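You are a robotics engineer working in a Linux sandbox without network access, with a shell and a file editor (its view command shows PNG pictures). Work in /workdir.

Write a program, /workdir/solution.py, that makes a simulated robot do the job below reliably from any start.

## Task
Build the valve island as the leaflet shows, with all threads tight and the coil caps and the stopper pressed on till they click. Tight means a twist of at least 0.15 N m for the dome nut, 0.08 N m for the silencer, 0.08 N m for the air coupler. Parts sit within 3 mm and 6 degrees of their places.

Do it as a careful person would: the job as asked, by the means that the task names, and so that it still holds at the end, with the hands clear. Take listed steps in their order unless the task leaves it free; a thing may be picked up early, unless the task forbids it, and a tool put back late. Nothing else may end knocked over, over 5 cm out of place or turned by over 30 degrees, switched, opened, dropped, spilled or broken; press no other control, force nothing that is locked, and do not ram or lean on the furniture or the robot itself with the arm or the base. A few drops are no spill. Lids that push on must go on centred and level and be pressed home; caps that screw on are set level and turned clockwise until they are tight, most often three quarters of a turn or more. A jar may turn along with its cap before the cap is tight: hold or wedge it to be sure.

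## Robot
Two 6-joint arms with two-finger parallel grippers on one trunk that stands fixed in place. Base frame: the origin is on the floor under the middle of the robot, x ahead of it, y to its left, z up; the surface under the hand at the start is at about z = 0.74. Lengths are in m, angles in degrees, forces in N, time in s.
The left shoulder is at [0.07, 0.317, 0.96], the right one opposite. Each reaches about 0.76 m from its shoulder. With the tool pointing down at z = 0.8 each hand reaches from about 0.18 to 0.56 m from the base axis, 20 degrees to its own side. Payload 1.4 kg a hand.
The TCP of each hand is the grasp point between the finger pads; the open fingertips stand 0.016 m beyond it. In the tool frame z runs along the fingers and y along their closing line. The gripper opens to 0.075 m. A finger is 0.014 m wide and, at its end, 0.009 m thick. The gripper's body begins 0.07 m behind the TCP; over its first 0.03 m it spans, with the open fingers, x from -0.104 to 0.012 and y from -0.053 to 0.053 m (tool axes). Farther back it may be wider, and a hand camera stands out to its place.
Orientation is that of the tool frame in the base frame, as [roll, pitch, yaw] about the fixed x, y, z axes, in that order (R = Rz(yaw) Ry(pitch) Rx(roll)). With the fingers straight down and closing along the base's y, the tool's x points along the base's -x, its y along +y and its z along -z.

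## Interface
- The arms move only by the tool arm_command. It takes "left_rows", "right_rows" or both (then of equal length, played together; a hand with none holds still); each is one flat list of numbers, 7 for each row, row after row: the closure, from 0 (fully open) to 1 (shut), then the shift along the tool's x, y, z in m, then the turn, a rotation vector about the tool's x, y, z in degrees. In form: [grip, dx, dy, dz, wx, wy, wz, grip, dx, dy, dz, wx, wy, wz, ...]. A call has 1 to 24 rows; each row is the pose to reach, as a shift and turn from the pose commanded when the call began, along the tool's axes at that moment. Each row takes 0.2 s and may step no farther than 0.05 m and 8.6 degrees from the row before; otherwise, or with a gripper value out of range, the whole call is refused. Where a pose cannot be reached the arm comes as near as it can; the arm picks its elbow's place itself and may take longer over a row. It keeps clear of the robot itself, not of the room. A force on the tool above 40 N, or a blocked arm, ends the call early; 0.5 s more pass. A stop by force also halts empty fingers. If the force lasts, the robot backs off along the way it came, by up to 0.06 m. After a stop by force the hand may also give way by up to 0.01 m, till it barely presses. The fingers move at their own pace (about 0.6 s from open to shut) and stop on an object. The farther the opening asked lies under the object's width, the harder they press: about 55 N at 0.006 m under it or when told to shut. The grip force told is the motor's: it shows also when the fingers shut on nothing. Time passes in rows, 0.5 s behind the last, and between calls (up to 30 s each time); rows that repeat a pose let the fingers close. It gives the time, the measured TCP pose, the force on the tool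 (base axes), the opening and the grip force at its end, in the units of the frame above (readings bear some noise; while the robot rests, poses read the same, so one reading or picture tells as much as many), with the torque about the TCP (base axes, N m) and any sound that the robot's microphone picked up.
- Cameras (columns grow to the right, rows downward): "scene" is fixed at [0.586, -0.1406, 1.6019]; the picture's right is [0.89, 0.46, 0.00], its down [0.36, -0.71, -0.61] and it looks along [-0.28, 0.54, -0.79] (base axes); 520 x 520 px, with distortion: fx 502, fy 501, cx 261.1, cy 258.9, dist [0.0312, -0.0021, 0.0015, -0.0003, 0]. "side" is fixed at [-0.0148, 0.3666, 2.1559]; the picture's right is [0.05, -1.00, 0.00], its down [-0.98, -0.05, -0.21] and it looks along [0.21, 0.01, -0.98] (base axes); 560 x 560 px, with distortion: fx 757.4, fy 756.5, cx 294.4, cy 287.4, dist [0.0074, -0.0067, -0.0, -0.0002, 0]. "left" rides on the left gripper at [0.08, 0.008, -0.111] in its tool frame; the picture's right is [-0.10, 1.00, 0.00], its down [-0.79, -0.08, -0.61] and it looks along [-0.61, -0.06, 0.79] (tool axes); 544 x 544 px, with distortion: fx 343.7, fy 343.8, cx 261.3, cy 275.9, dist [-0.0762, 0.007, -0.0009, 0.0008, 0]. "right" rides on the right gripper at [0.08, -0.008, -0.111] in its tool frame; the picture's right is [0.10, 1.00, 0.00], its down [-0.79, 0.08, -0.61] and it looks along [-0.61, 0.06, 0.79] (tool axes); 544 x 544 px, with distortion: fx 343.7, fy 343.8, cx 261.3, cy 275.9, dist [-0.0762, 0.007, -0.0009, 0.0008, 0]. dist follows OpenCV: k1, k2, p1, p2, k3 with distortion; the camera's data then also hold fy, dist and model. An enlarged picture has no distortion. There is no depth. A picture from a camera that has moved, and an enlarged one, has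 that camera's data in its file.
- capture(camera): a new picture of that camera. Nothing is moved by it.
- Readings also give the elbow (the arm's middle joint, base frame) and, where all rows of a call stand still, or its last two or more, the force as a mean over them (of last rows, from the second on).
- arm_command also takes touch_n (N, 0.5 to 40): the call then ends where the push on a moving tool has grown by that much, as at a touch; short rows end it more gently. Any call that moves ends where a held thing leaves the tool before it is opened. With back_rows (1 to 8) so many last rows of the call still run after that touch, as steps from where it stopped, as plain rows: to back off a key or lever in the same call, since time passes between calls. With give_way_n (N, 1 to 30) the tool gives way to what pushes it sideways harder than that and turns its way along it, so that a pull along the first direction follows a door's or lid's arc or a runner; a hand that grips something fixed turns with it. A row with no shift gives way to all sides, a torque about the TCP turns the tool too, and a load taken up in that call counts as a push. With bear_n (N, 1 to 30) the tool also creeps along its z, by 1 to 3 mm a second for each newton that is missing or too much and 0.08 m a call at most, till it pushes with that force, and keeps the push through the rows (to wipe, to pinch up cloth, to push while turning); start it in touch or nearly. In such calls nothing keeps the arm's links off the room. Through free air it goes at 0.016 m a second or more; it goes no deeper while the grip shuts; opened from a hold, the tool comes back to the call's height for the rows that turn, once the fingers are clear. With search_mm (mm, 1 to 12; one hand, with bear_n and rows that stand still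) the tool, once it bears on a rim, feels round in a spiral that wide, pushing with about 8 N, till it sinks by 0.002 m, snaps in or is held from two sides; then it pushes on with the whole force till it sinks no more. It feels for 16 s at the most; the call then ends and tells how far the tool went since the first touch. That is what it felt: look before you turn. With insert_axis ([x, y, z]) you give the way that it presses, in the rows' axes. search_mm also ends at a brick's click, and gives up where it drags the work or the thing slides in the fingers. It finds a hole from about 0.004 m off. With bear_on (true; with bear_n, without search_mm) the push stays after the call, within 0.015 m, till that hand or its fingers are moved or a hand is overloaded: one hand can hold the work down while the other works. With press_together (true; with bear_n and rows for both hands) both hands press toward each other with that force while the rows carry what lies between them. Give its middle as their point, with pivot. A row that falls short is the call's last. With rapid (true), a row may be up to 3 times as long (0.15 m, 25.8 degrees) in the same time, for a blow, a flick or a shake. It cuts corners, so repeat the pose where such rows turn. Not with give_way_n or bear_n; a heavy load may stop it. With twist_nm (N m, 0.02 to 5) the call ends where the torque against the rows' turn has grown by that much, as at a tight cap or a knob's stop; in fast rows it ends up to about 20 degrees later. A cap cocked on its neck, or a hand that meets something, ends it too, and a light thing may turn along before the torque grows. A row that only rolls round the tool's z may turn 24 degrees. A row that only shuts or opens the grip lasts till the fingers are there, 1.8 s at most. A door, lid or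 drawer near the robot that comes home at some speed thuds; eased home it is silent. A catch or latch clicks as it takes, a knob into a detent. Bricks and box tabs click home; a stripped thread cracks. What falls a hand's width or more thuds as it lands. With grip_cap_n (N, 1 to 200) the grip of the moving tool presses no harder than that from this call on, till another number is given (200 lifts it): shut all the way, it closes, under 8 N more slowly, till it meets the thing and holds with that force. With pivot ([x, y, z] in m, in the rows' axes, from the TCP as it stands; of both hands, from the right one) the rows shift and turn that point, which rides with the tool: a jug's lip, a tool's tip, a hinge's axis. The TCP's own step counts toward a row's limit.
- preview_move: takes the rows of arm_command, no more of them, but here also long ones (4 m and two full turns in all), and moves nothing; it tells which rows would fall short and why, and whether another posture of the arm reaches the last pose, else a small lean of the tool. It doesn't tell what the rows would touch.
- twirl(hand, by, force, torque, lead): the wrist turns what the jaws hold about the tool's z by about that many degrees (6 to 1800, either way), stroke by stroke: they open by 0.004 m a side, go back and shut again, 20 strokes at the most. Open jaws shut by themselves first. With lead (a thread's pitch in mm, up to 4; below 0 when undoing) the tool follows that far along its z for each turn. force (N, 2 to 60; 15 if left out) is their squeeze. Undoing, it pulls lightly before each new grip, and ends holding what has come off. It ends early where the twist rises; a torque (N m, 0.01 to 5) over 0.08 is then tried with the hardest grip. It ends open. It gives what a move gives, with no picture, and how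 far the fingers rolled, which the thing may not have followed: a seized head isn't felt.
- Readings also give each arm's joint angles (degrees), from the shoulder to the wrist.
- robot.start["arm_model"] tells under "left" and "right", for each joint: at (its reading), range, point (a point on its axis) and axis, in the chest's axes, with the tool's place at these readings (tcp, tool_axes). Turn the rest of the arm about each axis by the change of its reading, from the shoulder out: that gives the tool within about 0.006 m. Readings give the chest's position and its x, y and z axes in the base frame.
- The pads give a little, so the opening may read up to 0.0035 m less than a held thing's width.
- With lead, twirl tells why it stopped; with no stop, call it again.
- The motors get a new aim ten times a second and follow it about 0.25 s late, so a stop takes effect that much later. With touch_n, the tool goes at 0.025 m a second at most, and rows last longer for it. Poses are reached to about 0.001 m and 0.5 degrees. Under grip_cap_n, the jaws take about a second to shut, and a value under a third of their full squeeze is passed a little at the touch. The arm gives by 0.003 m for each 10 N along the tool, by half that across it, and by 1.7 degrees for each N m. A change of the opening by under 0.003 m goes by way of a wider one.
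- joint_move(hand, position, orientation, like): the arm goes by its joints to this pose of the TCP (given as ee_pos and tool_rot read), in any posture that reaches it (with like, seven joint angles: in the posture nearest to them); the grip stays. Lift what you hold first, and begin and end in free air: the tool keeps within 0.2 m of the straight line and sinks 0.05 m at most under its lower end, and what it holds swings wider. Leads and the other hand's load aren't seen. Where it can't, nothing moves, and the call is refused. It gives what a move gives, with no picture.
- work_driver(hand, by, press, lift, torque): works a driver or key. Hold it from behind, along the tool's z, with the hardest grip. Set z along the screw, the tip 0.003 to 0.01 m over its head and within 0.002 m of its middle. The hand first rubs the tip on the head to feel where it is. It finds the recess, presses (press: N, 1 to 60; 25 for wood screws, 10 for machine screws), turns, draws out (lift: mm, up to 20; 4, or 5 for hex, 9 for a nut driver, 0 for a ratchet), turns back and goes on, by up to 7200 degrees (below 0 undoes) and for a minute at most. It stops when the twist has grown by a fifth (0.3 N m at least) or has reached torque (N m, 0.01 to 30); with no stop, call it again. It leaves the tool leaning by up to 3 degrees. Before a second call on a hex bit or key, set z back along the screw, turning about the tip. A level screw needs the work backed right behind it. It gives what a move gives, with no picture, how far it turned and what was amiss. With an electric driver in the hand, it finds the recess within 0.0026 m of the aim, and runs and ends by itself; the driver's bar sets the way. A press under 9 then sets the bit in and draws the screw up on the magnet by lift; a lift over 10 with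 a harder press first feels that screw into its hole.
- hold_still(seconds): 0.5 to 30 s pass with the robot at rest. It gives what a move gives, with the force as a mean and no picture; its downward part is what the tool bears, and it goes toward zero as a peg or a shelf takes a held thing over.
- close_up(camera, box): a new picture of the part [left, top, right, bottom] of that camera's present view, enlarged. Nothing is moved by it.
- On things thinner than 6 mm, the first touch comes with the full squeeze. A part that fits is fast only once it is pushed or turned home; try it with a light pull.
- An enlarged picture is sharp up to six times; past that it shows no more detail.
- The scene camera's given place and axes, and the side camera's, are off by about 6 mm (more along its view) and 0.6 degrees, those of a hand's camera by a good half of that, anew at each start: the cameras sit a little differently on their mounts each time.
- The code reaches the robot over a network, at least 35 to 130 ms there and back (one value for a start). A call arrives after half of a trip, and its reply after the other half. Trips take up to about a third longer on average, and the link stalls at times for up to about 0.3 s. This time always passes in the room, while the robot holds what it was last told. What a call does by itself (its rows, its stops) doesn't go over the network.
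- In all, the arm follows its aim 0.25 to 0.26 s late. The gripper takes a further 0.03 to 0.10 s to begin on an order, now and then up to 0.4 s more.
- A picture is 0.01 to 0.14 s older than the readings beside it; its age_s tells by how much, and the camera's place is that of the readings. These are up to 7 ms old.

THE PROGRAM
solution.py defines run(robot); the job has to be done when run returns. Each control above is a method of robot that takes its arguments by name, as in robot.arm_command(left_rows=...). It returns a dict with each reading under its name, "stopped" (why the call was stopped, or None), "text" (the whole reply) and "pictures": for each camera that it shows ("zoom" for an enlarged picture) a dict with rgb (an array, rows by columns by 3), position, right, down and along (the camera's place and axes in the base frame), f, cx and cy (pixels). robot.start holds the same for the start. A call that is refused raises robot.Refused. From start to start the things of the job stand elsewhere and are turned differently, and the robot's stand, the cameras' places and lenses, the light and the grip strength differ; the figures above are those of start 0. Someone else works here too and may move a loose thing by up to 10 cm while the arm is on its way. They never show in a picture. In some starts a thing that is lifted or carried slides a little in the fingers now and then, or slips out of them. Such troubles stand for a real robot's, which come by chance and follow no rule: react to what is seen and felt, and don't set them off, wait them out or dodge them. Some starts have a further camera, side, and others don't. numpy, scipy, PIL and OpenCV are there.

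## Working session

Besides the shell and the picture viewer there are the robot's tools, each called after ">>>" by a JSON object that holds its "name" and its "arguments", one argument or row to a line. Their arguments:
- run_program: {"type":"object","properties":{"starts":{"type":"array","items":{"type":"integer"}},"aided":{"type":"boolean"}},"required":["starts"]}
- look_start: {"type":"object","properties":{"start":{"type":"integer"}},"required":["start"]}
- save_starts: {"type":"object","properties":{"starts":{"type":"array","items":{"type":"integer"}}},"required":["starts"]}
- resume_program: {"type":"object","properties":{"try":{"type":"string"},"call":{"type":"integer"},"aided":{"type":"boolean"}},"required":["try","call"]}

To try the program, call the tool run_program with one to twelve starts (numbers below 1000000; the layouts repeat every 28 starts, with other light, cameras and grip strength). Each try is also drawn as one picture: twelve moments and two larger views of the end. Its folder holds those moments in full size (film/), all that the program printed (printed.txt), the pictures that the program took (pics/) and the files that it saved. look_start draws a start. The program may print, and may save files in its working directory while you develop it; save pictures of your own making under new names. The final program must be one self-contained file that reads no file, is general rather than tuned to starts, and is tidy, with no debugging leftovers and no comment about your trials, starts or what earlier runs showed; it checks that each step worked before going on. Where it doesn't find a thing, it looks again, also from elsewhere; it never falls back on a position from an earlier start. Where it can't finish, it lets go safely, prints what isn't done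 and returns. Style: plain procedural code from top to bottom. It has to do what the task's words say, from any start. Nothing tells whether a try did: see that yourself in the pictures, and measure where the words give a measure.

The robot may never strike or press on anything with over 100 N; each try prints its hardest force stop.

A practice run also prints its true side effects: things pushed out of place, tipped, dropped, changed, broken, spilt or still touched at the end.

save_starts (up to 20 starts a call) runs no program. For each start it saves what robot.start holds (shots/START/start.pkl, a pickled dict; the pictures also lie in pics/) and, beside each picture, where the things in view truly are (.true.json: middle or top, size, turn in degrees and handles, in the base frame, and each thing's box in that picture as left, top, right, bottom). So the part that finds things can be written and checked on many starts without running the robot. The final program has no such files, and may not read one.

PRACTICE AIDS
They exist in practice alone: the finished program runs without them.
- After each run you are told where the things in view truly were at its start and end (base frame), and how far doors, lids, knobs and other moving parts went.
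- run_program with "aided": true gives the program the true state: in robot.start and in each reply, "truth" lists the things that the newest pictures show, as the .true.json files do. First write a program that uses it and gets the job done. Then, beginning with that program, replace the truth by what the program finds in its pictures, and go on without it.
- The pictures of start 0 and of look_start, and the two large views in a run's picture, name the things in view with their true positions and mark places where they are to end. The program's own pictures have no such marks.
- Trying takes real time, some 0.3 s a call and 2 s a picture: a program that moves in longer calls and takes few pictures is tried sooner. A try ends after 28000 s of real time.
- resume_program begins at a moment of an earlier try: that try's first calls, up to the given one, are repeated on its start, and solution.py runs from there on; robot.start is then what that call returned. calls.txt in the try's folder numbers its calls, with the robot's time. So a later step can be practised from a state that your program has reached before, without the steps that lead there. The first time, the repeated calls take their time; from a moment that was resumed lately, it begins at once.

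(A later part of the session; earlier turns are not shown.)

```bash
cd /workdir; cat src/k_handling.py; cat dev/build.py dev/full.py dev/rig.py
```

```text
# ---------------------------------------------------------------- taking and putting down

LEAST_RATE = 0.05 * DEG / MM


def glide(cell, hand, poses, opening=None, last=4 * MM):
    """Moves the tool through true poses on straight lines, slowing down toward the last one."""
    postures, start = [], tool_pose(cell, hand)
    for end in poses:
        gap = unshift(inverse(start) @ end)
        postures += straight(cell, hand, start, end, paced(norm(gap[:3]) + 0.2 * norm(gap[3:]), 8 * MM, 0.03, last if end is poses[-1] else 0.02))
        start = end
    return drive(cell, hand, [row(q, opening) for q in postures + postures[-1:]])


def run_in(cell, hand, goal, heights):
    """Joint readings at some distances before a pose, on a straight way along which no joint stands still.

    A joint that keeps turning one way keeps its friction, so the error seen at one stop holds for the next.
    """
    J = jacobian(hand, joints_for(cell, hand, goal))
    way = (goal - backed_off(goal, 1.0))[:3, 3]
    rates = np.linalg.solve(J, np.r_[way, 0, 0, 0])
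    rates[[0, 2, 5]] = np.array([1, np.sign(rates[2]), -1]) * np.maximum(abs(rates[[0, 2, 5]]) * [0, 1, 0], LEAST_RATE)
    rates[[1, 3, 4]] = np.linalg.solve(J[:3, [1, 3, 4]], way - J[:3, [0, 2, 5]] @ rates[[0, 2, 5]])
    turning = J[3:] @ rates
    poses = [backed_off(goal, h) for h in heights]
    poses = np.array([pose(shift([0, 0, 0, *-turning * max(h, 0)])[:3, :3] @ T[:3, :3], T[:3, 3]) for h, T in zip(heights, poses)])
    return joints_for(cell, hand, poses, np.sign(rates))


def arrive(cell, hand, goal, height, opening=None, without=()):
    """Travels to the stop at a height before a pose."""
    first, *rest = run_in(cell, hand, goal, height + np.array([16, 8, 3, 0]) * MM)
    travel(cell, hand, first, opening, without, rest)


def close_in(cell, hand, goal, height, free=True):
    """Goes on toward a pose till a height before it, taking up any error on the way."""
    arm = cell.arms[hand]
    now = norm((tool_pose(cell, hand) - goal)[:3, 3])
    k = paced(max(now - height, MM), 6 * MM, 10 * MM, 3 * MM)
    first, *rest = run_in(cell, hand, goal, [now, *now + (height - now) * k])
    taken_up = np.minimum(k * max(1, (now - height) / max(now - 2 * MM, MM)), 1)
    postures = [q + (arm.q - first) * (1 - share) for q, share in zip(rest, taken_up)]
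    return drive(cell, hand, [row(q) for q in postures + postures[-1:]], free)


def bear_down(cell, hand, goal, force):
    """Lowers the tool slowly to a pose, and presses down there."""
    start = tool_pose(cell, hand)
    postures = straight(cell, hand, start, goal, paced(norm((goal - start)[:3, 3]), 3 * MM, 4 * MM, 3 * MM))
    push = np.r_[-force * UP, 0, 0, 0]
    return drive(cell, hand, [row(q) for q in postures] + [row(postures[-1], push=push * k) for k in (0.5, 1, 1)], free=False)


def work_fingers(cell, hand, opening, force=None):
    """Opens or shuts the fingers where they are; shut, they press with the force."""
    options = {} if force is None else {"grip_cap_n": float(force)}
    rows = [float(np.clip(1 - opening / FULL_OPENING, 0, 1)), 0, 0, 0, 0, 0, 0]
    cell.arms[hand].opening = opening
    for attempt in range(2):
        reply = cell.robot.arm_command(**{hand + "_rows": rows}, **options)
        take_readings(cell, reply)
        if not reply["stopped"]:
            return
        lose_aim(cell, hand)


def others_than(cell, thing):
    return [other for other in cell.things if other is not thing]


def height_of(kind, T):
    """How far a part at the pose T is over the table."""
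    return apply(T, MODELS[kind].corners)[:, 2].min() - TABLE


def measure_part(cell, view, thing):
    """Finds the followed part in a view."""
    least = 0.25 if thing.kind == "coupler" else 0.4
    fit = measure(cell, view, MODELS[thing.kind], lambda x: part_pose(cell, x), others_than(cell, thing), least)
    thing.pose = part_pose(cell)
    return fit


def view_part(cell, hand, thing, margin):
    """An enlarged picture of the followed part."""
    thing.pose = part_pose(cell)
    return shoot(cell, hand, middle_of(thing), MODELS[thing.kind].radius + margin)


def held_pose(cell):
    return cell.part_start @ shift(cell.x[PART])


def loosen_grip(cell, doubt):
    """Admits that the held part may have slid between the pads."""
    frame = tool_pose(cell, cell.holder) @ pose(p=0.5 * TIP * UP)
    loosen_part(cell, frame, doubt * np.array([1, 0.1, 1, 10, 50, 10]))


def find_in_hand(cell, view, thing):
    """Measures the held part, allowing for ever larger slides if it isn't where it was."""
    for doubt in (0, 1.5 * MM, 5 * MM):
        loosen_grip(cell, doubt)
        if measure_part(cell, view, thing):
            cell.arms[cell.holder].load = apply(held_pose(cell), body_balls(thing.kind)[:, :3])
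            return
    raise RuntimeError(f"the {thing.kind} is not in the fingers as it was")


def follow(cell, thing):
    """Has the filter follow a loose part from its last known place."""
    spin = min(3 * MM / MODELS[thing.kind].radius, 0.3) if MODELS[thing.kind].symmetry != ROUND or thing.pose[2, 2] < 0.9 else 0.01
    level = abs(height_of(thing.kind, thing.pose)) < 1.5 * MM and not crowded(thing, cell.things)
    set_part(cell, thing.pose, [4 * MM, 4 * MM, 0.3 * MM, 0.005, 0.005, spin] if level else [4 * MM, 4 * MM, 2.5 * MM, 0.07, 0.07, spin])


def note_grip(cell, hand, place):
    """Tells the filter that the fingers have drawn the part to their middle and, if its width says so, squared it."""
    reframe_part(cell, hand)
    askew = np.arccos(min(abs(held_pose(cell)[1, :3] @ place.axis), 1))
    frame = pose(tool_pose(cell, hand)[:3, :3], apply(part_pose(cell), place.point))
    loosen_part(cell, frame, [0.7 * MM + 5 * MM * askew, 3 * MM, 0.4 * MM + 5 * MM * askew, 4 * DEG + askew / 2, DEG + askew / 4, 10 * DEG + askew / 2])
    doubt = 0.6 * DEG + askew * (0.4 if cell.arms[hand].width > place.width + MM else 0.05)

    def misfit(x):
        held = cell.part_start @ shift(x[PART])
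        return np.array([apply(held, place.point)[1], held[0, :3] @ place.axis, held[2, :3] @ place.axis])
    learn(cell, misfit, np.diag(np.array([0.3 * MM, doubt, doubt]) ** -2.0))


def depth_of(thing, tool):
    """How far under a part's top the fingertips stand at a tool pose."""
    return apply(thing.pose, MODELS[thing.kind].corners)[:, 2].max() - apply(tool, TIP * UP)[2]


def best_opening(cell, thing, tool, width):
    """The opening that leaves the fingers most room between a part and all that is round it."""
    openings, columns = np.minimum(width + np.arange(6, 25, 3) * MM, FULL_OPENING), obstacles(cell, [thing])
    gaps = np.array([min(clearance(columns, tool[None], balls)[0], above_table(tool[None], balls)[0] + 7 * MM)
                     for balls in map(hand_balls, openings)])
    return openings[(np.exp((width - openings) / (6 * MM)) + np.exp(-gaps / (3 * MM))).argmin()]


def hover_over(cell, plan):
    """Brings the open fingers over a part and measures it; tells whether the planned grasp still suits it."""
    hand, thing, grasp = plan.hand, plan.thing, plan.grasp
    for attempt in range(3):
        goal = thing.pose @ grasp.tool
        arrive(cell, hand, goal, max(HOVER, depth_of(thing, goal) + 12 * MM), best_opening(cell, thing, goal, grasp.opening))
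        follow(cell, thing)
        if not measure_part(cell, view_part(cell, hand, thing, 0.018), thing):
            cell.things = others_than(cell, thing)
            take_stock(cell, shoot(cell, hand))
            return False
        gap = unshift(inverse(goal) @ thing.pose @ grasp.tool)
        cost = pose_costs(cell, hand, (thing.pose @ grasp.tool)[None], grasp.opening + 6 * MM, obstacles(cell, [thing]))
        if cost == np.inf and norm(gap[:3]) > 2 * MM:
            return False
        if norm(gap[:3]) < 7 * MM and norm(gap[3:]) < 6 * DEG:
            return True
    return False


def reach_grip(cell, hand, goal, place, slack=3.5 * MM):
    """Lowers the open fingers round a part and corrects where they end; for a flat part they come down on its support."""
    beyond = 0 if place.floor else -3 * MM
    close_in(cell, hand, goal, beyond, bool(place.floor))
    for attempt in range(5):
        miss = (tool_pose(cell, hand) - goal)[:3, 3]
        if norm(miss @ goal[:3, :3] * [1, 0.7, 1]) < (2.5 + 0.3 * attempt) * MM or not place.floor:
            break
        if attempt < 4 and cell.arms[hand].force[2] < 4:
            glide(cell, hand, [goal], last=2 * MM)
    if miss[2] > slack:
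        raise RuntimeError("the fingers are held up on their way down")


def shut_on(cell, hand, thing, place, widest=0.0):
    """Grips a part, and checks its width."""
    work_fingers(cell, hand, 0, place.force)
    if not place.width - 2.8 * MM < cell.arms[hand].width < max(place.width, widest) + 4.5 * MM:
        raise RuntimeError(f"the fingers missed the {thing.kind}")


def take(cell, plan):
    """Grips a part, a nut above its flange, and lifts it; gives False where it turns out to lie otherwise than planned."""
    hand, thing, grasp = plan.hand, plan.thing, plan.grasp
    thing.pose, cell.handled = plan.start, thing
    cell.tried.append(plan.start @ grasp.tool)
    if not hover_over(cell, plan):
        return False
    close_in(cell, hand, thing.pose @ grasp.tool, 12 * MM)
    measure_part(cell, view_part(cell, hand, thing, 0.01), thing)
    reach_grip(cell, hand, thing.pose @ grasp.tool, grasp.site, 9 * MM)
    opening = cell.arms[hand].opening
    shut_on(cell, hand, thing, grasp.site, grasp.opening)
    if thing.kind == "nut" and cell.arms[hand].width > grasp.site.width + 1.3 * MM and thing.pose[2, 2] > 0.9:
        higher = moved(tool_pose(cell, hand), 2.5 * MM * UP)
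        work_fingers(cell, hand, opening)
        glide(cell, hand, [higher], last=2 * MM)
        shut_on(cell, hand, thing, grasp.site, grasp.opening)
    note_grip(cell, hand, grasp.site)
    glide(cell, hand, [backed_off(tool_pose(cell, hand), HOVER)], last=0.015)
    find_in_hand(cell, view_part(cell, hand, thing, 0.008), thing)
    cell.tried.pop()
    return True


def let_go(cell, hand, thing):
    """Opens the fingers a little and draws them up, clear of the part; the robot may have eased its aim meanwhile."""
    arm, tool = cell.arms[hand], tool_pose(cell, hand)
    reframe_part(cell, None)
    thing.pose, arm.load = part_pose(cell), np.zeros((0, 3))
    work_fingers(cell, hand, best_opening(cell, thing, tool, arm.width) * 0.7 + arm.width * 0.3)
    arm.lag_doubt[:3, :3] += 0.15 * AIM_LOST[:3, :3]
    glide(cell, hand, [backed_off(tool, max(depth_of(thing, tool) + 12 * MM, 25 * MM))], last=0.015)


def lower_onto(cell, hand, thing, goal):
    """Carries the held part over a pose, sees how it lies in the fingers, and lowers it."""
    for attempt in range(2):
        arrive(cell, hand, goal @ inverse(held_pose(cell)), 20 * MM, without=[thing])
        before = held_pose(cell)
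        loosen_grip(cell, 0.3 * MM)
        find_in_hand(cell, view_part(cell, hand, thing, 0.008), thing)
        if norm(unshift(inverse(before) @ held_pose(cell))[3:]) < 5 * DEG:
            break
    close_in(cell, hand, goal @ inverse(held_pose(cell)), -2 * MM, False)


def put_aside(cell, thing, later_costs=None):
    """Sets the held part down, upright if its grip allows, on a free spot that later_costs(spots, columns) favours."""
    hand, columns = cell.holder, obstacles(cell, [thing])
    for attempt in range(3):
        spots = free_spots(cell, thing.kind, columns)
        onward = later_costs(spots, columns) if later_costs else np.zeros(12 * len(spots))
        release = plan_release(cell, hand, thing, inverse(held_pose(cell)), cell.arms[hand].width, spots, onward, columns)
        if release.cost == np.inf:
            release.pose = release.rest = moved(thing.pose, UP * (5 * MM - height_of(thing.kind, thing.pose)))
        lower_onto(cell, hand, thing, release.pose)
        landed = height_of(thing.kind, part_pose(cell)) < 9 * MM
        if not landed or release.pose[2, 2] < 0.999:
            cell.tried.append(tool_pose(cell, hand))
        if landed or attempt == 2:
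            break
        glide(cell, hand, [backed_off(tool_pose(cell, hand), HOVER)], last=0.015)
        loosen_manifold(cell, 3 * MM)
    let_go(cell, hand, thing)
    thing.pose = moved(release.rest, (thing.pose - release.pose)[:3, 3] * [1, 1, 0])
import glob
def source(): return ''.join(open(f).read() for f in sorted(glob.glob('/workdir/src/*.py')))
def build(path='/workdir/dev/prog.py'): open(path,'w').write(source())
if __name__=='__main__': build()
from rig import *
run=guarded(prog.run)
# development wrapper: logs calls, keeps pictures with their cameras, saves checkpoints
import os;os.environ['OMP_NUM_THREADS']=os.environ['OPENBLAS_NUM_THREADS']='1'
import sys,time,pickle,json,traceback,copy
sys.path.insert(0,'/workdir/dev')
import numpy as np,cv2,types
cv2.setNumThreads(1)
import build
prog=types.ModuleType('prog');sys.modules['prog']=prog;SRC=build.source();open('prog_used.py','w').write(SRC);exec(compile(SRC,os.path.abspath('prog_used.py'),'exec'),prog.__dict__)
from prog import *
np.set_printoptions(precision=2,suppress=True,linewidth=200)
LOG=open('log.txt','w');T0=time.time()
G=types.SimpleNamespace(calls=0,clock=0,truth=None,n=0,last=None)
def log(*a):
    print('[%d %.0f/%.0f/%.0f]'%(G.calls,G.clock,time.time()-T0,time.process_time()),*a,file=LOG);LOG.flush()
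class Proxy:
    def __init__(s,r):s.r=r;s.start=r.start;s.Refused=r.Refused;G.truth=r.start.get('truth');s.f=open('texts.txt','w')
    def __getattr__(s,n):
        f=getattr(s.r,n)
        def call(**k):
            try:r=f(**k)
            finally:G.calls+=1
            G.clock=r.get('clock',G.clock);G.truth=r.get('truth') or G.truth;G.last=r
            print(G.calls,n,{a:(len(b)//7 if 'rows' in a and isinstance(b,list) else b) for a,b in k.items()},'\n',r['text'] if n not in('capture','close_up') else '',file=s.f);s.f.flush()
            if r.get('stopped'):log('  STOP',n,r['stopped'])
            if 'heard:' in r['text']:log('  HEARD',r['text'].partition('heard:')[2].partition('\n')[0])
            return r
        return call
def keep(name,obj):pickle.dump(obj,open(name+'.pkl','wb'))
def snap(cell):
    c=copy.copy(cell);c.robot=None;return c
def pack(v):
    u=copy.copy(v);u.rgb=cv2.imencode('.jpg',v.rgb,[1,97,cv2.IMWRITE_JPEG_SAMPLING_FACTOR,cv2.IMWRITE_JPEG_SAMPLING_FACTOR_444])[1];u.hidden=cv2.imencode('.png',v.hidden)[1];return u
def light(cell):
    c=snap(cell);c.work=None;c.lenses={k:Record(**{**vars(l),'rgb':np.zeros((len(l.rgb),1,3),np.uint8),'hidden':np.zeros((len(l.rgb),1),np.uint8)}) for k,l in c.lenses.items()};return c
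def hook(name):
    def deco(w):
        f=getattr(prog,name);g=lambda *a,**k:w(f,*a,**k);setattr(prog,name,g);globals()[name]=g;return g
    return deco
DRIVES=open('drives.pkl','wb');os.makedirs('m',exist_ok=True)
NAME={id(m):k for k,m in MODELS.items()}
@hook('fit_edges')
def _(f,*a,**k):
    r=f(*a,**k)
    if r is not None and (getattr(G,'fit',None) is None or r.quality>G.fit.quality):G.fit=r
    return r
@hook('learn_fit')
def _(f,*a,**k):
    G.strain=f(*a,**k);return G.strain
@hook('measure')
def _(f,cell,view,shape,place,*a,**k):
    G.n+=1;G.fit=None;G.strain=-1;name='work' if shape is cell.work else NAME.get(id(shape),'fingers');before=inverse(camera_pose(cell,view.hand))@place(cell.x)
    keep('m/%03d'%G.n,dict(cell=light(cell),view=pack(view),name=name,others=a[0] if a else k.get('others',()),call=G.calls))
    r=f(cell,view,shape,place,*a,**k);after=inverse(camera_pose(cell,view.hand))@place(cell.x);d=unshift(inverse(before)@after)
    im=view.rgb[:,:,::-1].copy();im[view.hidden>0]=im[view.hidden>0]*.8+[40,0,0]
    if G.fit is not None:
        for p in project(view,apply(G.fit.pose,G.fit.edges.points)):cv2.circle(im,tuple(int(round(x*16)) for x in p),12,(0,0,255) if r is None else (255,0,255),-1,cv2.LINE_AA,4)
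    cv2.imwrite('m/%03d_%s.jpg'%(G.n,name),im)
    log('  measure',G.n,name,'OK' if r else 'FAIL','q %.2f sup %d strain %.1f'%((G.fit.quality,G.fit.support,G.strain) if G.fit else (0,0,0)),'moved',d[:3]/MM,d[3:]/DEG)
    return r
@hook('drive')
def _(f,cell,hand,rows,*a,**k):
    arm=cell.arms[hand];b=dict(hand=hand,q0=arm.q,aim0=arm.aim,lag0=arm.lag.copy(),lean0=arm.lean,t0=cell.clock,rows=[(r.q,r.push) for r in rows],opt=k,load=len(arm.load))
    r=f(cell,hand,rows,*a,**k);pickle.dump(dict(b,q1=arm.q,aim1=arm.aim,lag1=arm.lag.copy(),t1=cell.clock,extra=cell.extra,F=arm.force),DRIVES);DRIVES.flush();e=(forward(hand,arm.q)-forward(hand,rows[-1].q))[:3,3]
    log('  drive',hand,len(rows),k or '','err',e/MM,'dq',(arm.q-rows[-1].q)/DEG,'F',arm.force,'Mz %.2f'%arm.moment[2],'w %.1f'%(arm.width/MM),'z %.1f'%((tool_pose(cell,hand)[2,3]-TABLE)/MM),'T' if cell.extra>SETTLING_TIME else '');return r
def guarded(f):
    def run(robot):
        try:f(Proxy(robot))
        except Exception:log(traceback.format_exc());print(traceback.format_exc()[-600:])
        import resource;log('end rss',resource.getrusage(0).ru_maxrss//1024)
    return run
def checkpoint(name,cell,**k):
    keep('ck_'+name,dict(cell=snap(cell),calls=G.calls,**k));log('CHECKPOINT',name,G.calls)
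def restore(robot,path):
    d=pickle.load(open('/workdir/runs/'+path+'.pkl','rb'));d['cell'].robot=robot;d['cell'].clock=robot.start['clock']-time.process_time();G.calls=d['calls'];return Record(**d)
def brief(cell,plan):
    e=seat_error(cell,plan.seat);arm=cell.arms[plan.hand]
    return 'off %s %s F %s M %s w %.1f'%(e[:3]/MM,e[3:]/DEG,arm.force,arm.moment,arm.width/MM)
def pl(p):return 'plan %s %s cost %.1f w %.0f tilt %.0f %s'%(p.thing.kind,p.hand,p.cost,p.grasp.site.width/MM,np.arccos(-(p.start@p.grasp.tool)[2,2])/DEG,'relay askew %.0f'%(norm(unshift(inverse(p.grasp.tool)@p.grasp.squared)[3:])/DEG) if p.seat is None else '') if p else 'no plan'

START=int(os.getcwd().split('start')[-1]) if 'start' in os.getcwd() else 0
def where(t):return '%s %s up %s'%(t.kind,np.round(t.pose[:3,3]/MM-[0,0,740]),t.pose[2,:3])
@hook('plan_move')
def _(f,cell,*a,**k):
    p=f(cell,*a,**k);log(pl(p),where(p.thing) if p else '');return p
@hook('work_on')
def _(f,cell,seat):
    log('WORK',seat.kind,seat.pose[:2,3]/MM);G.seat=seat
    try:return f(cell,seat)
    except Exception as e:
        log('MISHAP',repr(e),'in',[x.name for x in traceback.extract_tb(e.__traceback__) if x.name not in('_','<lambda>')][1:]);keep('mishap%d'%G.calls,light(cell));raise
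@hook('enter')
def _(f,cell,plan,*a):
    G.plan=plan;G.looks=0;r=f(cell,plan,*a);log('ENTERED',plan.thing.kind,'tries',G.looks//2,brief(cell,plan));return r
@hook('look_at_seat')
def _(f,cell,*a,**k):
    r=f(cell,*a,**k);G.looks+=1;log('  seat',brief(cell,G.plan));return r
@hook('check_seat')
def _(f,cell,hand,thing,*a):
    seat=pose(thing.seat[:3,:3],a[0].pose[:3,3])
    try:return f(cell,hand,thing,*a)
    finally:e=seat_error(cell,seat);log('CHECK',thing.kind,e[:3]/MM,e[3:]/DEG,'manifold',cell.x[MANIFOLD]/[MM,MM,DEG])
@hook('shut_on')
def _(f,cell,hand,thing,place,*a):
    o=cell.arms[hand].width;d=(inverse(tool_pose(cell,hand))@thing.pose)
    try:return f(cell,hand,thing,place,*a)
    finally:log('  shut',thing.kind,'from %.1f to %.1f (%.1f)'%(o/MM,cell.arms[hand].width/MM,place.width/MM),'site in tool',apply(d,place.point)/MM)
@hook('take_stock')
def _(f,cell,view,*a):
    old=list(cell.things);G.stock=getattr(G,'stock',0)+1;keep('stock%02d'%G.stock,dict(cell=light(cell),view=pack(view)));r=f(cell,view,*a)
    gone=[t for t in old if all(t is not u for u in cell.things)];new=[t for t in cell.things if all(t is not u for u in old)]
    log('STOCK',G.stock,view.hand,'gone',[where(t) for t in gone],'new',[where(t) for t in new] if len(new)<9 else len(new),'missing',{k:n-sum(t.kind==k for t in cell.things) for k,n in WANTED.items() if n!=sum(t.kind==k for t in cell.things)});return r
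@hook('plan_stroke')
def _(f,cell,*a):
    r=f(cell,*a);log(' stroke',r.hand,'angle %.0f tilt %.0f w %.0f'%(r.angle/DEG,np.arccos(-r.grip[2,2])/DEG,r.site.width/MM),'manifold',cell.x[MANIFOLD]/[MM,MM,DEG]);return r
@hook('turn_held')
def _(f,cell,hand,thing,*a,**k):
    T=tool_pose(cell,hand);r=f(cell,hand,thing,*a,**k);d=unshift(tool_pose(cell,hand)@inverse(T))[5];d=d if d<.5 else d-2*np.pi;thing.total=getattr(thing,'total',0)-d
    e=seat_error(cell,thing.seat);log(' turned %.0f total %.0f'%(-d/DEG,thing.total/DEG),'twist %.2f'%a[2],r,'off',e[:3]/MM,e[3:5]/DEG,'F',cell.arms[hand].force,'M',cell.arms[hand].moment,'w %.1f'%(cell.arms[hand].width/MM));return r
@hook('start_thread')
def _(f,cell,hand,thing):
    G.pull=tool_pose(cell,hand)[2,3];return f(cell,hand,thing)
@hook('let_go')
def _(f,cell,hand,thing):
    if getattr(G,'pull',None):log(' PULL rose %.1f'%((tool_pose(cell,hand)[2,3]-G.pull)/MM),'F',cell.arms[hand].force);G.pull=None
    return f(cell,hand,thing)
@hook('plan_release')
def _(f,cell,hand,*a):
    r=f(cell,hand,*a)
    if cell.holder:log('release cost %.1f'%r.cost,*(() if r.cost==np.inf else (np.round(r.pose[:2,3]/MM),'lean %.0f up %.1f'%(np.arccos(min(r.pose[2,2],1))/DEG,r.rest[2,2]))))
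    return r
@hook('recover')
def _(f,cell):
    log('RECOVER')
    try:return f(cell)
    except Exception as e:log('MISHAP',repr(e),'in',[x.name for x in traceback.extract_tb(e.__traceback__) if x.name not in('_','<lambda>')][1:]);raise
@hook('finish_seat')
def _(f,cell,seat):
    keep('ck%02d'%[s is seat for s in itertools.chain(*STEPS)].index(True),dict(cell=light(cell),calls=G.calls));r=f(cell,seat);log('DONE',seat.kind);return r
@hook('take_inventory')
def _(f,cell):
    f(cell);log('OPENED')
def resume(robot,run,n):
    d=pickle.load(open('/workdir/runs/%s/ck%02d.pkl'%(run,n),'rb'));cell=d['cell'];cell.robot=robot;cell.clock=robot.start['clock']-time.process_time();G.calls=d['calls'];remodel(cell);return cell
@hook('push_part')
def _(f,cell,thing,*a):
    log('WORK push',where(thing));keep('push%d'%G.calls,light(cell))
    try:r=f(cell,thing,*a);log('PUSHED',r,[where(t) for t in loose_parts(cell,thing.kind)]);return r
    except Exception as e:
        log('MISHAP',repr(e),'in',[x.name for x in traceback.extract_tb(e.__traceback__) if x.name not in('_','<lambda>')][1:]);keep('mishap%d'%G.calls,light(cell));raise
@hook('plan_push')
def _(f,cell,*a):
    P=f(cell,*a);log('plan push',P.hand,'cost %.1f'%P.cost,np.round(P.way/MM),'fingers' if P.pick is None else 'bar x%.0f pick %.1f'%(P.pick.grasp.site.point[0]/MM,P.pick.cost));return P
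@hook('sweep')
def _(f,cell,P,held):
    log('SWEEP cost %.1f'%P.cost,np.round(P.way/MM),'tilt %.0f'%(np.arccos(-P.start[2,2])/DEG),'slope %.0f'%(-np.arcsin((P.start@held_pose(cell))[2,0])/DEG));return f(cell,P,held)
```

```bash
cd /workdir; cat src/i_routes.py
```

```text
# ---------------------------------------------------------------- keeping clear of things

FIXED_COLUMNS = np.array([[0.0415, 0, 1, 0, 0.1265, 0.434, 0, 0.868, 0.795], [-0.04, 0, 1, 0, 0, 0, 0.05, 2.5, 0]])
FOLDED = np.array([0, -5, 102, 72, 0, 0]) * DEG
PARKED = 95 * DEG


def hand_balls(opening):
    """Balls (x, y, z, radius) in the tool frame that hold the fingers, the gripper's body, the camera and the wrist."""
    balls = []
    for z in (16, 12.5, 9, 5, 1, -3, -8, -13, -19, -26, -34, -44, -58):
        heel, thick = np.interp(z, [-44, 16], [-95, -7]), np.interp(z, [-44, -2, 16], [21, 9, 5])
        balls += [(x, side * (opening / 2 / MM + y), z, 0.05 * (16 - z))
                  for x in np.linspace(heel, 7, 4) for y in (0.2 * thick, thick) for side in (-1, 1)]
    balls += [(x, y, -76, 12) for x in np.linspace(-98, 6, 6) for y in np.linspace(-47, 47, 6)]
    balls += [(x, y, -130, 21) for x in (72, 88) for y in (-10, 10)] + [(x, 0, -150, 16) for x in (20, 45)]
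    balls += [(-44, 0, z, 52) for z in (-125, -170, -215)]
    return np.array(balls) * MM


def arm_balls(hand, q):
    """Middles and radii of coarse balls that hold a whole arm."""
    T, _, (base, lift, elbow, wrist, _, _) = linkage(hand, q)
    k = np.linspace(0, 1, 7)[:, None]
    hand_points = apply(T, np.array([[-44, 0, -170], [-44, 0, -120], [-44, 25, -70], [-44, -25, -70], [-15, 25, -20], [-15, -25, -20], [70, 0, -135]]) * MM)
    return (np.vstack([base - 0.06 * UP, lift + (elbow - lift) * k, elbow + (wrist - elbow) * k, hand_points]),
            np.r_[np.full(15, 0.055), 0.06, 0.06, 0.065, 0.065, 0.04, 0.04, 0.035])


def obstacles(cell, without=()):
    return np.vstack([FIXED_COLUMNS] + [columns_of(t) for t in cell.things if all(t is not other for other in without)])


def clearance(columns, poses, balls):
    """The narrowest gap between the balls and the columns at each tool pose; gaps over 3 cm are not told apart."""
    gaps = np.full(len(poses), 0.03)
    for first in range(0, len(poses), 64):
        some = poses[first:first + 64]
        points = (balls[:, :3] @ some[:, :3, :3].transpose(0, 2, 1) + some[:, None, :3, 3]).astype(np.float32)
        low = points[..., 2] - balls[:, 3]
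        x, y = points[..., 0], points[..., 1]
        for column in columns:
            reach = norm(column[4:6]) + column[6] + 0.03 + balls[:, 3]
            i, j = np.nonzero((low < column[7] + 0.03) & (abs(x - column[0]) < reach) & (abs(y - column[1]) < reach))
            if len(i):
                np.minimum.at(gaps, first + i, gap_to(column[None], points[i, j]) - balls[j, 3])
    return gaps


def above_table(poses, balls):
    return (poses[:, 2, :3] @ balls[:, :3].T - balls[:, 3]).min(1) + poses[:, 2, 3] - TABLE


def room_in_joints(q):
    """How far postures are from the nearest joint limit."""
    return np.minimum(q - LOWEST, HIGHEST - q).min(-1)


def gap_to_itself(hand, postures):
    """How much more room the hand has, at each posture, from the platform, the shoulder and the upper arm than the robot insists on."""
    balls = hand_balls(0.04)
    balls = balls[balls[:, 0] < 0.06]
    gaps = np.ones(len(postures))
    for k, q in enumerate(postures):
        T, _, (base, lift, elbow, *_) = linkage(hand, q)
        if min(T[0, 3], T[0, 3] - 0.2 * T[0, 2]) < 0.33:
            points, own = apply(T, balls[:, :3]), np.vstack([np.linspace(base - 0.1 * UP, base, 4), np.linspace(lift, elbow, 8)])
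            to_arm = (norm(points[:, None] - own) - np.repeat([0.085, 0.073], [4, 8])).min(1)
            gaps[k] = (np.minimum(gap_to(FIXED_COLUMNS, points) - 2 * MM, to_arm) - balls[:, 3]).min()
    return gaps


def gaps_along(cell, hand, postures, columns):
    """The narrowest gap of the hand, its load and the forearm at each of some postures."""
    arm = cell.arms[hand]
    balls = np.vstack([hand_balls(max(arm.width, arm.opening)), np.c_[arm.load, np.zeros(len(arm.load))]])
    poses = np.array([tool_pose(cell, hand, q=q) for q in postures])
    gaps = np.minimum(clearance(columns, poses, balls), above_table(poses, balls))
    forearms = np.array([arm_balls(hand, q)[0][8:15] for q in postures])
    gaps = np.minimum(gaps, gap_to(columns[columns[:, 7] > 0.85], forearms).min(1) - 0.055)
    return np.minimum(gaps, 3 * gap_to_itself(hand, postures))


def raised(cell, hand, q, height):
    """The posture with the tool lifted to a height, and drawn in as far as that needs."""
    T = tool_pose(cell, hand, q=q)
    inward = (shoulder(hand) - T[:3, 3]) * [1, 1, 0]
    trials = joints_for(cell, hand, np.array([moved(T, UP * max(height - T[2, 3], 0) + inward * k) for k in np.arange(0, 0.4, 0.02)]))
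    trials[:, 3:] = np.clip(trials[:, 3:], LOWEST[3:] + [0.1, 0.1, 0.01], HIGHEST[3:] - [0.1, 0.1, 0.01])
    good = np.flatnonzero((room_in_joints(trials) > 0) & (trials[:, 2] > STRETCHED + 5 * DEG))
    return trials[good[0]] if len(good) else q


def route(cell, hand, goal, without=()):
    """Joint readings, row by row, on a short way to a posture that keeps clear of things."""
    arm, columns = cell.arms[hand], obstacles(cell, without)
    wanted = 0.022 if arm.calibrated else 0.03
    ends = gaps_along(cell, hand, [arm.q, goal], columns) - 3 * MM
    lifts = [[raised(cell, hand, q, height) for q in (arm.q, goal)] for height in (0.83, 0.87, 0.92, 0.98)]
    folded = [FOLDED + q * [1, 0, 0, 0, 0, 1] for q in (arm.q, goal)]
    choices = [[], *lifts[:3], [lifts[1][0], (folded[0] + folded[1]) / 2, lifts[1][1]], lifts[3],
               [lifts[2][0], *folded, lifts[2][1]], [lifts[3][0], *folded, lifts[3][1]]]
    best, widest = None, -np.inf
    for stops in choices:
        stops = [arm.q, *stops, goal]
        rows = [q for a, b in zip(stops, stops[1:]) if norm(b - a) > 0.1 * DEG for q in swing(hand, a, b)] or [goal]
        fine = np.array([a + (b - a) * k for a, b in zip([arm.q] + rows, rows) for k in (0.5, 1)])
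        places = np.array([forward(hand, q)[:3, 3] for q in [arm.q, *fine]])
        leeway = np.minimum(ends[0] + 0.3 * norm((places[1:] - places[0])[:, :2]), ends[1] + 0.3 * norm((places[1:] - places[-1])[:, :2]))
        margin = (gaps_along(cell, hand, fine, columns) - np.minimum(leeway, wanted)).min()
        if margin > widest:
            best, widest = rows, margin
        if margin >= -1e-6:
            break
    return best


def park(cell, hand):
    """Folds an arm away to its own side."""
    goal = FOLDED + [SIDE[hand] * PARKED, 0, 0, 0, 0, 0]
    if abs(cell.arms[hand].q - goal).max() > 8 * DEG:
        drive(cell, hand, [row(q) for q in route(cell, hand, goal)])


def travel(cell, hand, goal, opening=None, without=(), ending=()):
    """Takes an arm to a posture and on through some more, after moving the other arm out of the way.

    Before it stretches out, the arm stops once, so that its aim is known well enough not to overreach.
    """
    park(cell, "left" if hand == "right" else "right")
    postures = route(cell, hand, goal, without)
    stop = max((k for k, q in enumerate(postures) if q[2] > STRETCHED + 5 * DEG), default=0)
    if stop and goal[2] < STRETCHED - 5 * DEG:
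        drive(cell, hand, [row(q, opening) for q in postures[:stop + 1] + [postures[stop]]])
        postures = postures[stop + 1:]
    *postures, before, last = [cell.arms[hand].q, *postures]
    postures = [*postures, before, *[before + (last - before) * k for k in (0.55, 0.85, 1)], *ending][1:]
    drive(cell, hand, [row(q, opening) for q in postures + postures[-1:]])
    if norm(cell.arms[hand].force) > FREE_AIR_FORCE:
        raise trouble(cell.arms[hand], f"the {hand} hand does not come to rest in free air")


def viewpoints(cell, hand, target, distances, count, random):
    """Safe postures from which a hand's camera sees a point above its fingers, each with the direction of the view."""
    arm = cell.arms[hand]
    heading = np.arctan2(*(target - shoulder(hand))[1::-1])
    to_tool = inverse(camera_in_tool(cell, hand))
    poses = []
    for _ in range(count):
        R = turn(2, heading + random.uniform(-1.9, 1.9)) @ turn(1, random.uniform(-0.6, 0.5)) @ turn(0, random.uniform(-0.4, 0.4)) @ FINGERS_DOWN
        ray = np.array([random.uniform(-0.15, 0.15), random.uniform(-0.36, -0.2), 1])
        sight = apply(inverse(to_tool), ray / norm(ray) * random.uniform(*distances))
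        poses.append(pose(R, target - R @ sight))
    poses = np.array(poses)
    q = joints_for(cell, hand, poses)
    rays = target - (poses @ inverse(to_tool))[:, :3, 3]
    rays /= norm(rays)[:, None]
    balls = np.vstack([hand_balls(FULL_OPENING), np.c_[arm.load, np.zeros(len(arm.load))]]) + [0, 0, 0, 0 if arm.calibrated else 0.03]
    good = (room_in_joints(q) > 8 * DEG) & (rays[:, 2] < -0.62) & (above_table(poses, balls) > 0.04)
    good[good] = clearance(obstacles(cell), poses[good], balls) > 0.025
    good &= (q[:, 1] > -15 * DEG) & (q[:, 0] * SIDE[hand] > -70 * DEG) & (q[:, 2] > STRETCHED - 5 * DEG)
    good[good] = gap_to_itself(hand, q[good]) > 0.01
    return q[good], rays[good]


# ---------------------------------------------------------------- getting to know the place

def calibrate(cell, hand):
    """Looks at the manifold from several postures and at the fingertips, till the arm's errors are known."""
    arm, random = cell.arms[hand], np.random.default_rng(1)
    visited, found = [], 0
    for attempt in range(9):
        target = apply(manifold_pose(cell), np.array([0, 0, PLATE * MM]))
        q, rays = viewpoints(cell, hand, target, (0.2, 0.32) if found else (0.3, 0.36), 1500, random)
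        if not len(q):
            continue
        if found:
            novelty = np.min([norm((q - other) * [1.5, 1, 1, 1, 1, 0.5]) for other in visited], 0)
            goal = q[(novelty - 0.15 * norm(q - arm.q)).argmax()]
        else:
            goal = q[(rays[:, 2] + 0.2 * norm(q[:, 4:]) + 0.3 * attempt * random.random(len(q))).argmin()]
        travel(cell, hand, goal, 0.075 if attempt % 2 else 0.06)
        visited.append(goal)
        if attempt < 3:
            measure_fingers(cell, hand)
        found += measure_manifold(cell, shoot(cell, hand)) is not None
        arm.calibrated = found >= 3
        if found == 6:
            return True
    return arm.calibrated


def spot_manifold(cell):
    """Seeks the manifold with the scene camera, then with the hands' cameras; gives the scene's view and its pose in that."""
    for attempt, y in enumerate((0.1, -0.15, 0.35) * 2):
        cell.bench = pose(turn(2, -np.pi / 2), [0.55, y, TABLE])
        if attempt < 3:
            view = scene = scene_view(cell, table_places(pose(p=TABLE * UP), (0.12, 0.9), (-0.75, 0.9)))
        else:
            view = look_at(cell, np.array([0.42, y, TABLE]), (0.42, 0.5))
        work = view and find_manifold(view, cell.work, np.array([0.4, 0.1, TABLE]), 0.42, (3 if view.hand else 0.5) * DEG)
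        if work:
            set_manifold(cell, work.pose, (25 if view.hand else 7) * MM)
            cell.things, seen = [work], inverse(scene.pose) @ work.pose
            refresh(cell)
            return scene, None if view.hand else seen
    raise RuntimeError("the manifold is not to be found")


def get_bearings(cell):
    """Finds the manifold and the leaflet, and calibrates both arms and the scene camera."""
    for hand in SIDE:
        park(cell, hand)
    view, seen = spot_manifold(cell)

    def place_bench():
        work = cell.things[0]
        if seen is not None:
            view.pose = cell.lenses["scene"].pose = work.pose @ inverse(seen)
        cell.bench = bench_of(work.pose)
        view.table = bench_colour(cell, view)
        cell.things = [work, find_leaflet(view, [work])]

    place_bench()
    for hand in sorted(SIDE, key=lambda hand: SIDE[hand] * cell.bench[1, 3]):
        calibrate(cell, hand)
    if not working_hands(cell):
        raise RuntimeError("neither hand's camera finds the manifold")
    learn(cell, lambda x, now=cell.x[MANIFOLD].copy(): x[MANIFOLD] - now, np.eye(3) / (0.05 * MM) ** 2)
    place_bench()


def shortfall(cell, kind):
    """How many things of a kind are yet to be found."""
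    return WANTED.get(kind, 1) - sum(thing.kind == kind for thing in cell.things)


def take_stock(cell, view):
    """Drops the loose things that a view should show and does not, or that were in doubt, and adds those that it shows anew.

    A clear find is added even to a full count while one of its kind is out of sight, for that one may have been moved.
    """
    unseen = []
    for thing in [t for t in cell.things if t.seat is None and t.kind != "leaflet"]:
        rating = rate(view, thing, others_than(cell, thing), 4 * MM)[0] if in_front(view, thing) else None
        if rating is None or rating.seen <= 0.55:
            unseen.append(thing.kind)
        elif thing.edges < 0.48 or not convincing(rating, thing.edges) if thing.kind in WANTED else rating.fit < 0.45:
            cell.things = others_than(cell, thing)
    for thing in discover(view, cell.things, cell.bench):
        if shortfall(cell, thing.kind) > 0 or thing.kind in unseen and thing.edges > 0.6 and thing.rating.seen > 0.8:
            cell.things.append(thing)


def survey(cell):
    """Folds both arms away and finds the loose things anew with the scene camera; gives its view."""
    for hand in SIDE:
        park(cell, hand)
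    view = scene_view(cell, table_places(cell.bench, (-0.62, 0.62), (-0.2, 0.42)))
    take_stock(cell, view)
    return view


def in_plain_view(cell, view, places):
    """Whether a view would show a small part at each of some places on the table."""
    pixels = pixels_of(view, places + 8 * MM * UP)
    covered = sample((paint_things(view, cell.things) | view.hidden).astype(np.float32), pixels[None])[0] > 0
    near = norm(places - view.pose[:3, 3]) < view.f[0] / 850
    return in_sight(view, pixels, 20) & ~covered & near & ((places - view.pose[:3, 3]) @ view.pose[:3, 2] > 0)


def look_at(cell, target, distances):
    """Takes a hand to where its camera looks steeply down on a point, and gives its picture, or None."""
    for hand in [cell.holder] if cell.holder else sorted(working_hands(cell) or SIDE, key=lambda hand: norm(target - shoulder(hand))):
        q, rays = viewpoints(cell, hand, target, distances, 600, cell.random)
        if len(q):
            best = (rays[:, 2] + 0.1 * norm(q - cell.arms[hand].q) + 0.15 * cell.random.random(len(q))).argmin()
            travel(cell, hand, q[best], None if cell.holder else FULL_OPENING)
            return shoot(cell, hand)
    return None


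def regain_manifold(cell):
    """Seeks the manifold round the place where it was lost, with the hands' cameras and the scene's in turn."""
    last = manifold_pose(cell)
    for attempt in range(6):
        if attempt % 3 == 2:
            view = scene_view(cell, table_places(last, (-0.26, 0.26), (-0.18, 0.18)))
        else:
            view = look_at(cell, last[:3, 3], (0.3, 0.4))
        work = view and find_manifold(view, cell.work, last[:3, 3], 0.14, 0.5 * DEG)
        if work:
            set_manifold(cell, work.pose, 6 * MM)
            refresh(cell)
            if not view.hand or measure_manifold(cell, view):
                return
    loosen_manifold(cell, 12 * MM)
    raise RuntimeError("the manifold is not to be found")


def hints(cell, view):
    """Places where a view shows the colours of missing things that it could not make out, and those of doubtful things."""
    codes = colour_codes(cv2.blur(view.rgb, (3, 3)), view.table)
    stuffs = {stuff for kind in itertools.chain(*SEARCH_ORDER) if shortfall(cell, kind) > 0 for stuff in MODELS[kind].sign}
    places = [on_level(view, pixel, TABLE + 0.01)[0] for stuff in sorted(stuffs) for pixel in blobs(view, codes, stuff, cell.things, cell.bench)]
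    doubted = [t for t in cell.things if t.kind in WANTED and t.seat is None and t.edges < 0.55]
    return places + [middle_of(thing) for thing in filter(None, doubted + [cell.handled])]


def search(cell, view, enough, looks):
    """Looks over the table with the hands' cameras, first where a scene view is blind or in doubt, till enough() holds."""
    places = table_places(cell.bench, (-0.54, 0.54), (-0.14, 0.32))
    x, y, _ = apply(inverse(cell.bench), places).T
    need = np.exp(-np.maximum(abs(x) - 0.36, 0) / 0.08 - np.maximum(abs(y - 0.08) - 0.15, 0) / 0.06)
    need *= np.where(in_plain_view(cell, view, places) | (gap_to(obstacles(cell)[1:], places) < 0), 1, 4)
    need += np.max([np.zeros(len(places))] + [14 * np.exp(-norm((places - hint)[:, :2]) / 0.04) for hint in hints(cell, view)], 0)
    near = norm(places[:, None] - places) < 0.09
    for attempt in range(looks):
        if enough():
            return
        k = (near @ need).argmax()
        view = look_at(cell, places[k], (0.22, 0.3))
        need[near[k]] *= 0.4
        if view is not None:
            take_stock(cell, view)
            need[in_plain_view(cell, view, places)] *= 0.25


def take_inventory(cell):
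    """Finds all things; the table is sure to reach as far as they are spread."""
    search(cell, survey(cell), lambda: all(shortfall(cell, kind) <= 0 for kind in itertools.chain(*SEARCH_ORDER)), 8)
    corners = [apply(t.pose, MODELS[t.kind].corners)[:, :2] for t in cell.things if t.kind not in ("leaflet", "driver")]
    cell.ground = ConvexHull(np.vstack(corners)).equations


def new_cell(robot):
    start = robot.start
    lenses = {name: view_of(start["pictures"][name]) for name in ("scene", "left", "right")}
    for lens in lenses.values():
        lens.tables = []
    size = PART.stop
    cell = Record(robot=robot, arms={hand: new_arm(hand, start) for hand in SIDE}, lenses=lenses, clock=0.0, sounds="",
                  things=[], work=MODELS["manifold"], tried=[], handled=None, random=np.random.default_rng(0),
                  x=np.zeros(size), P=np.zeros((size, size)), manifold_start=np.eye(4), part_start=np.eye(4), holder=None)
    for hand, where in ARM_STATE.items():
        cell.x[where], cell.P[where, where] = ARM_USUAL, first_doubt(hand)
    return cell
```

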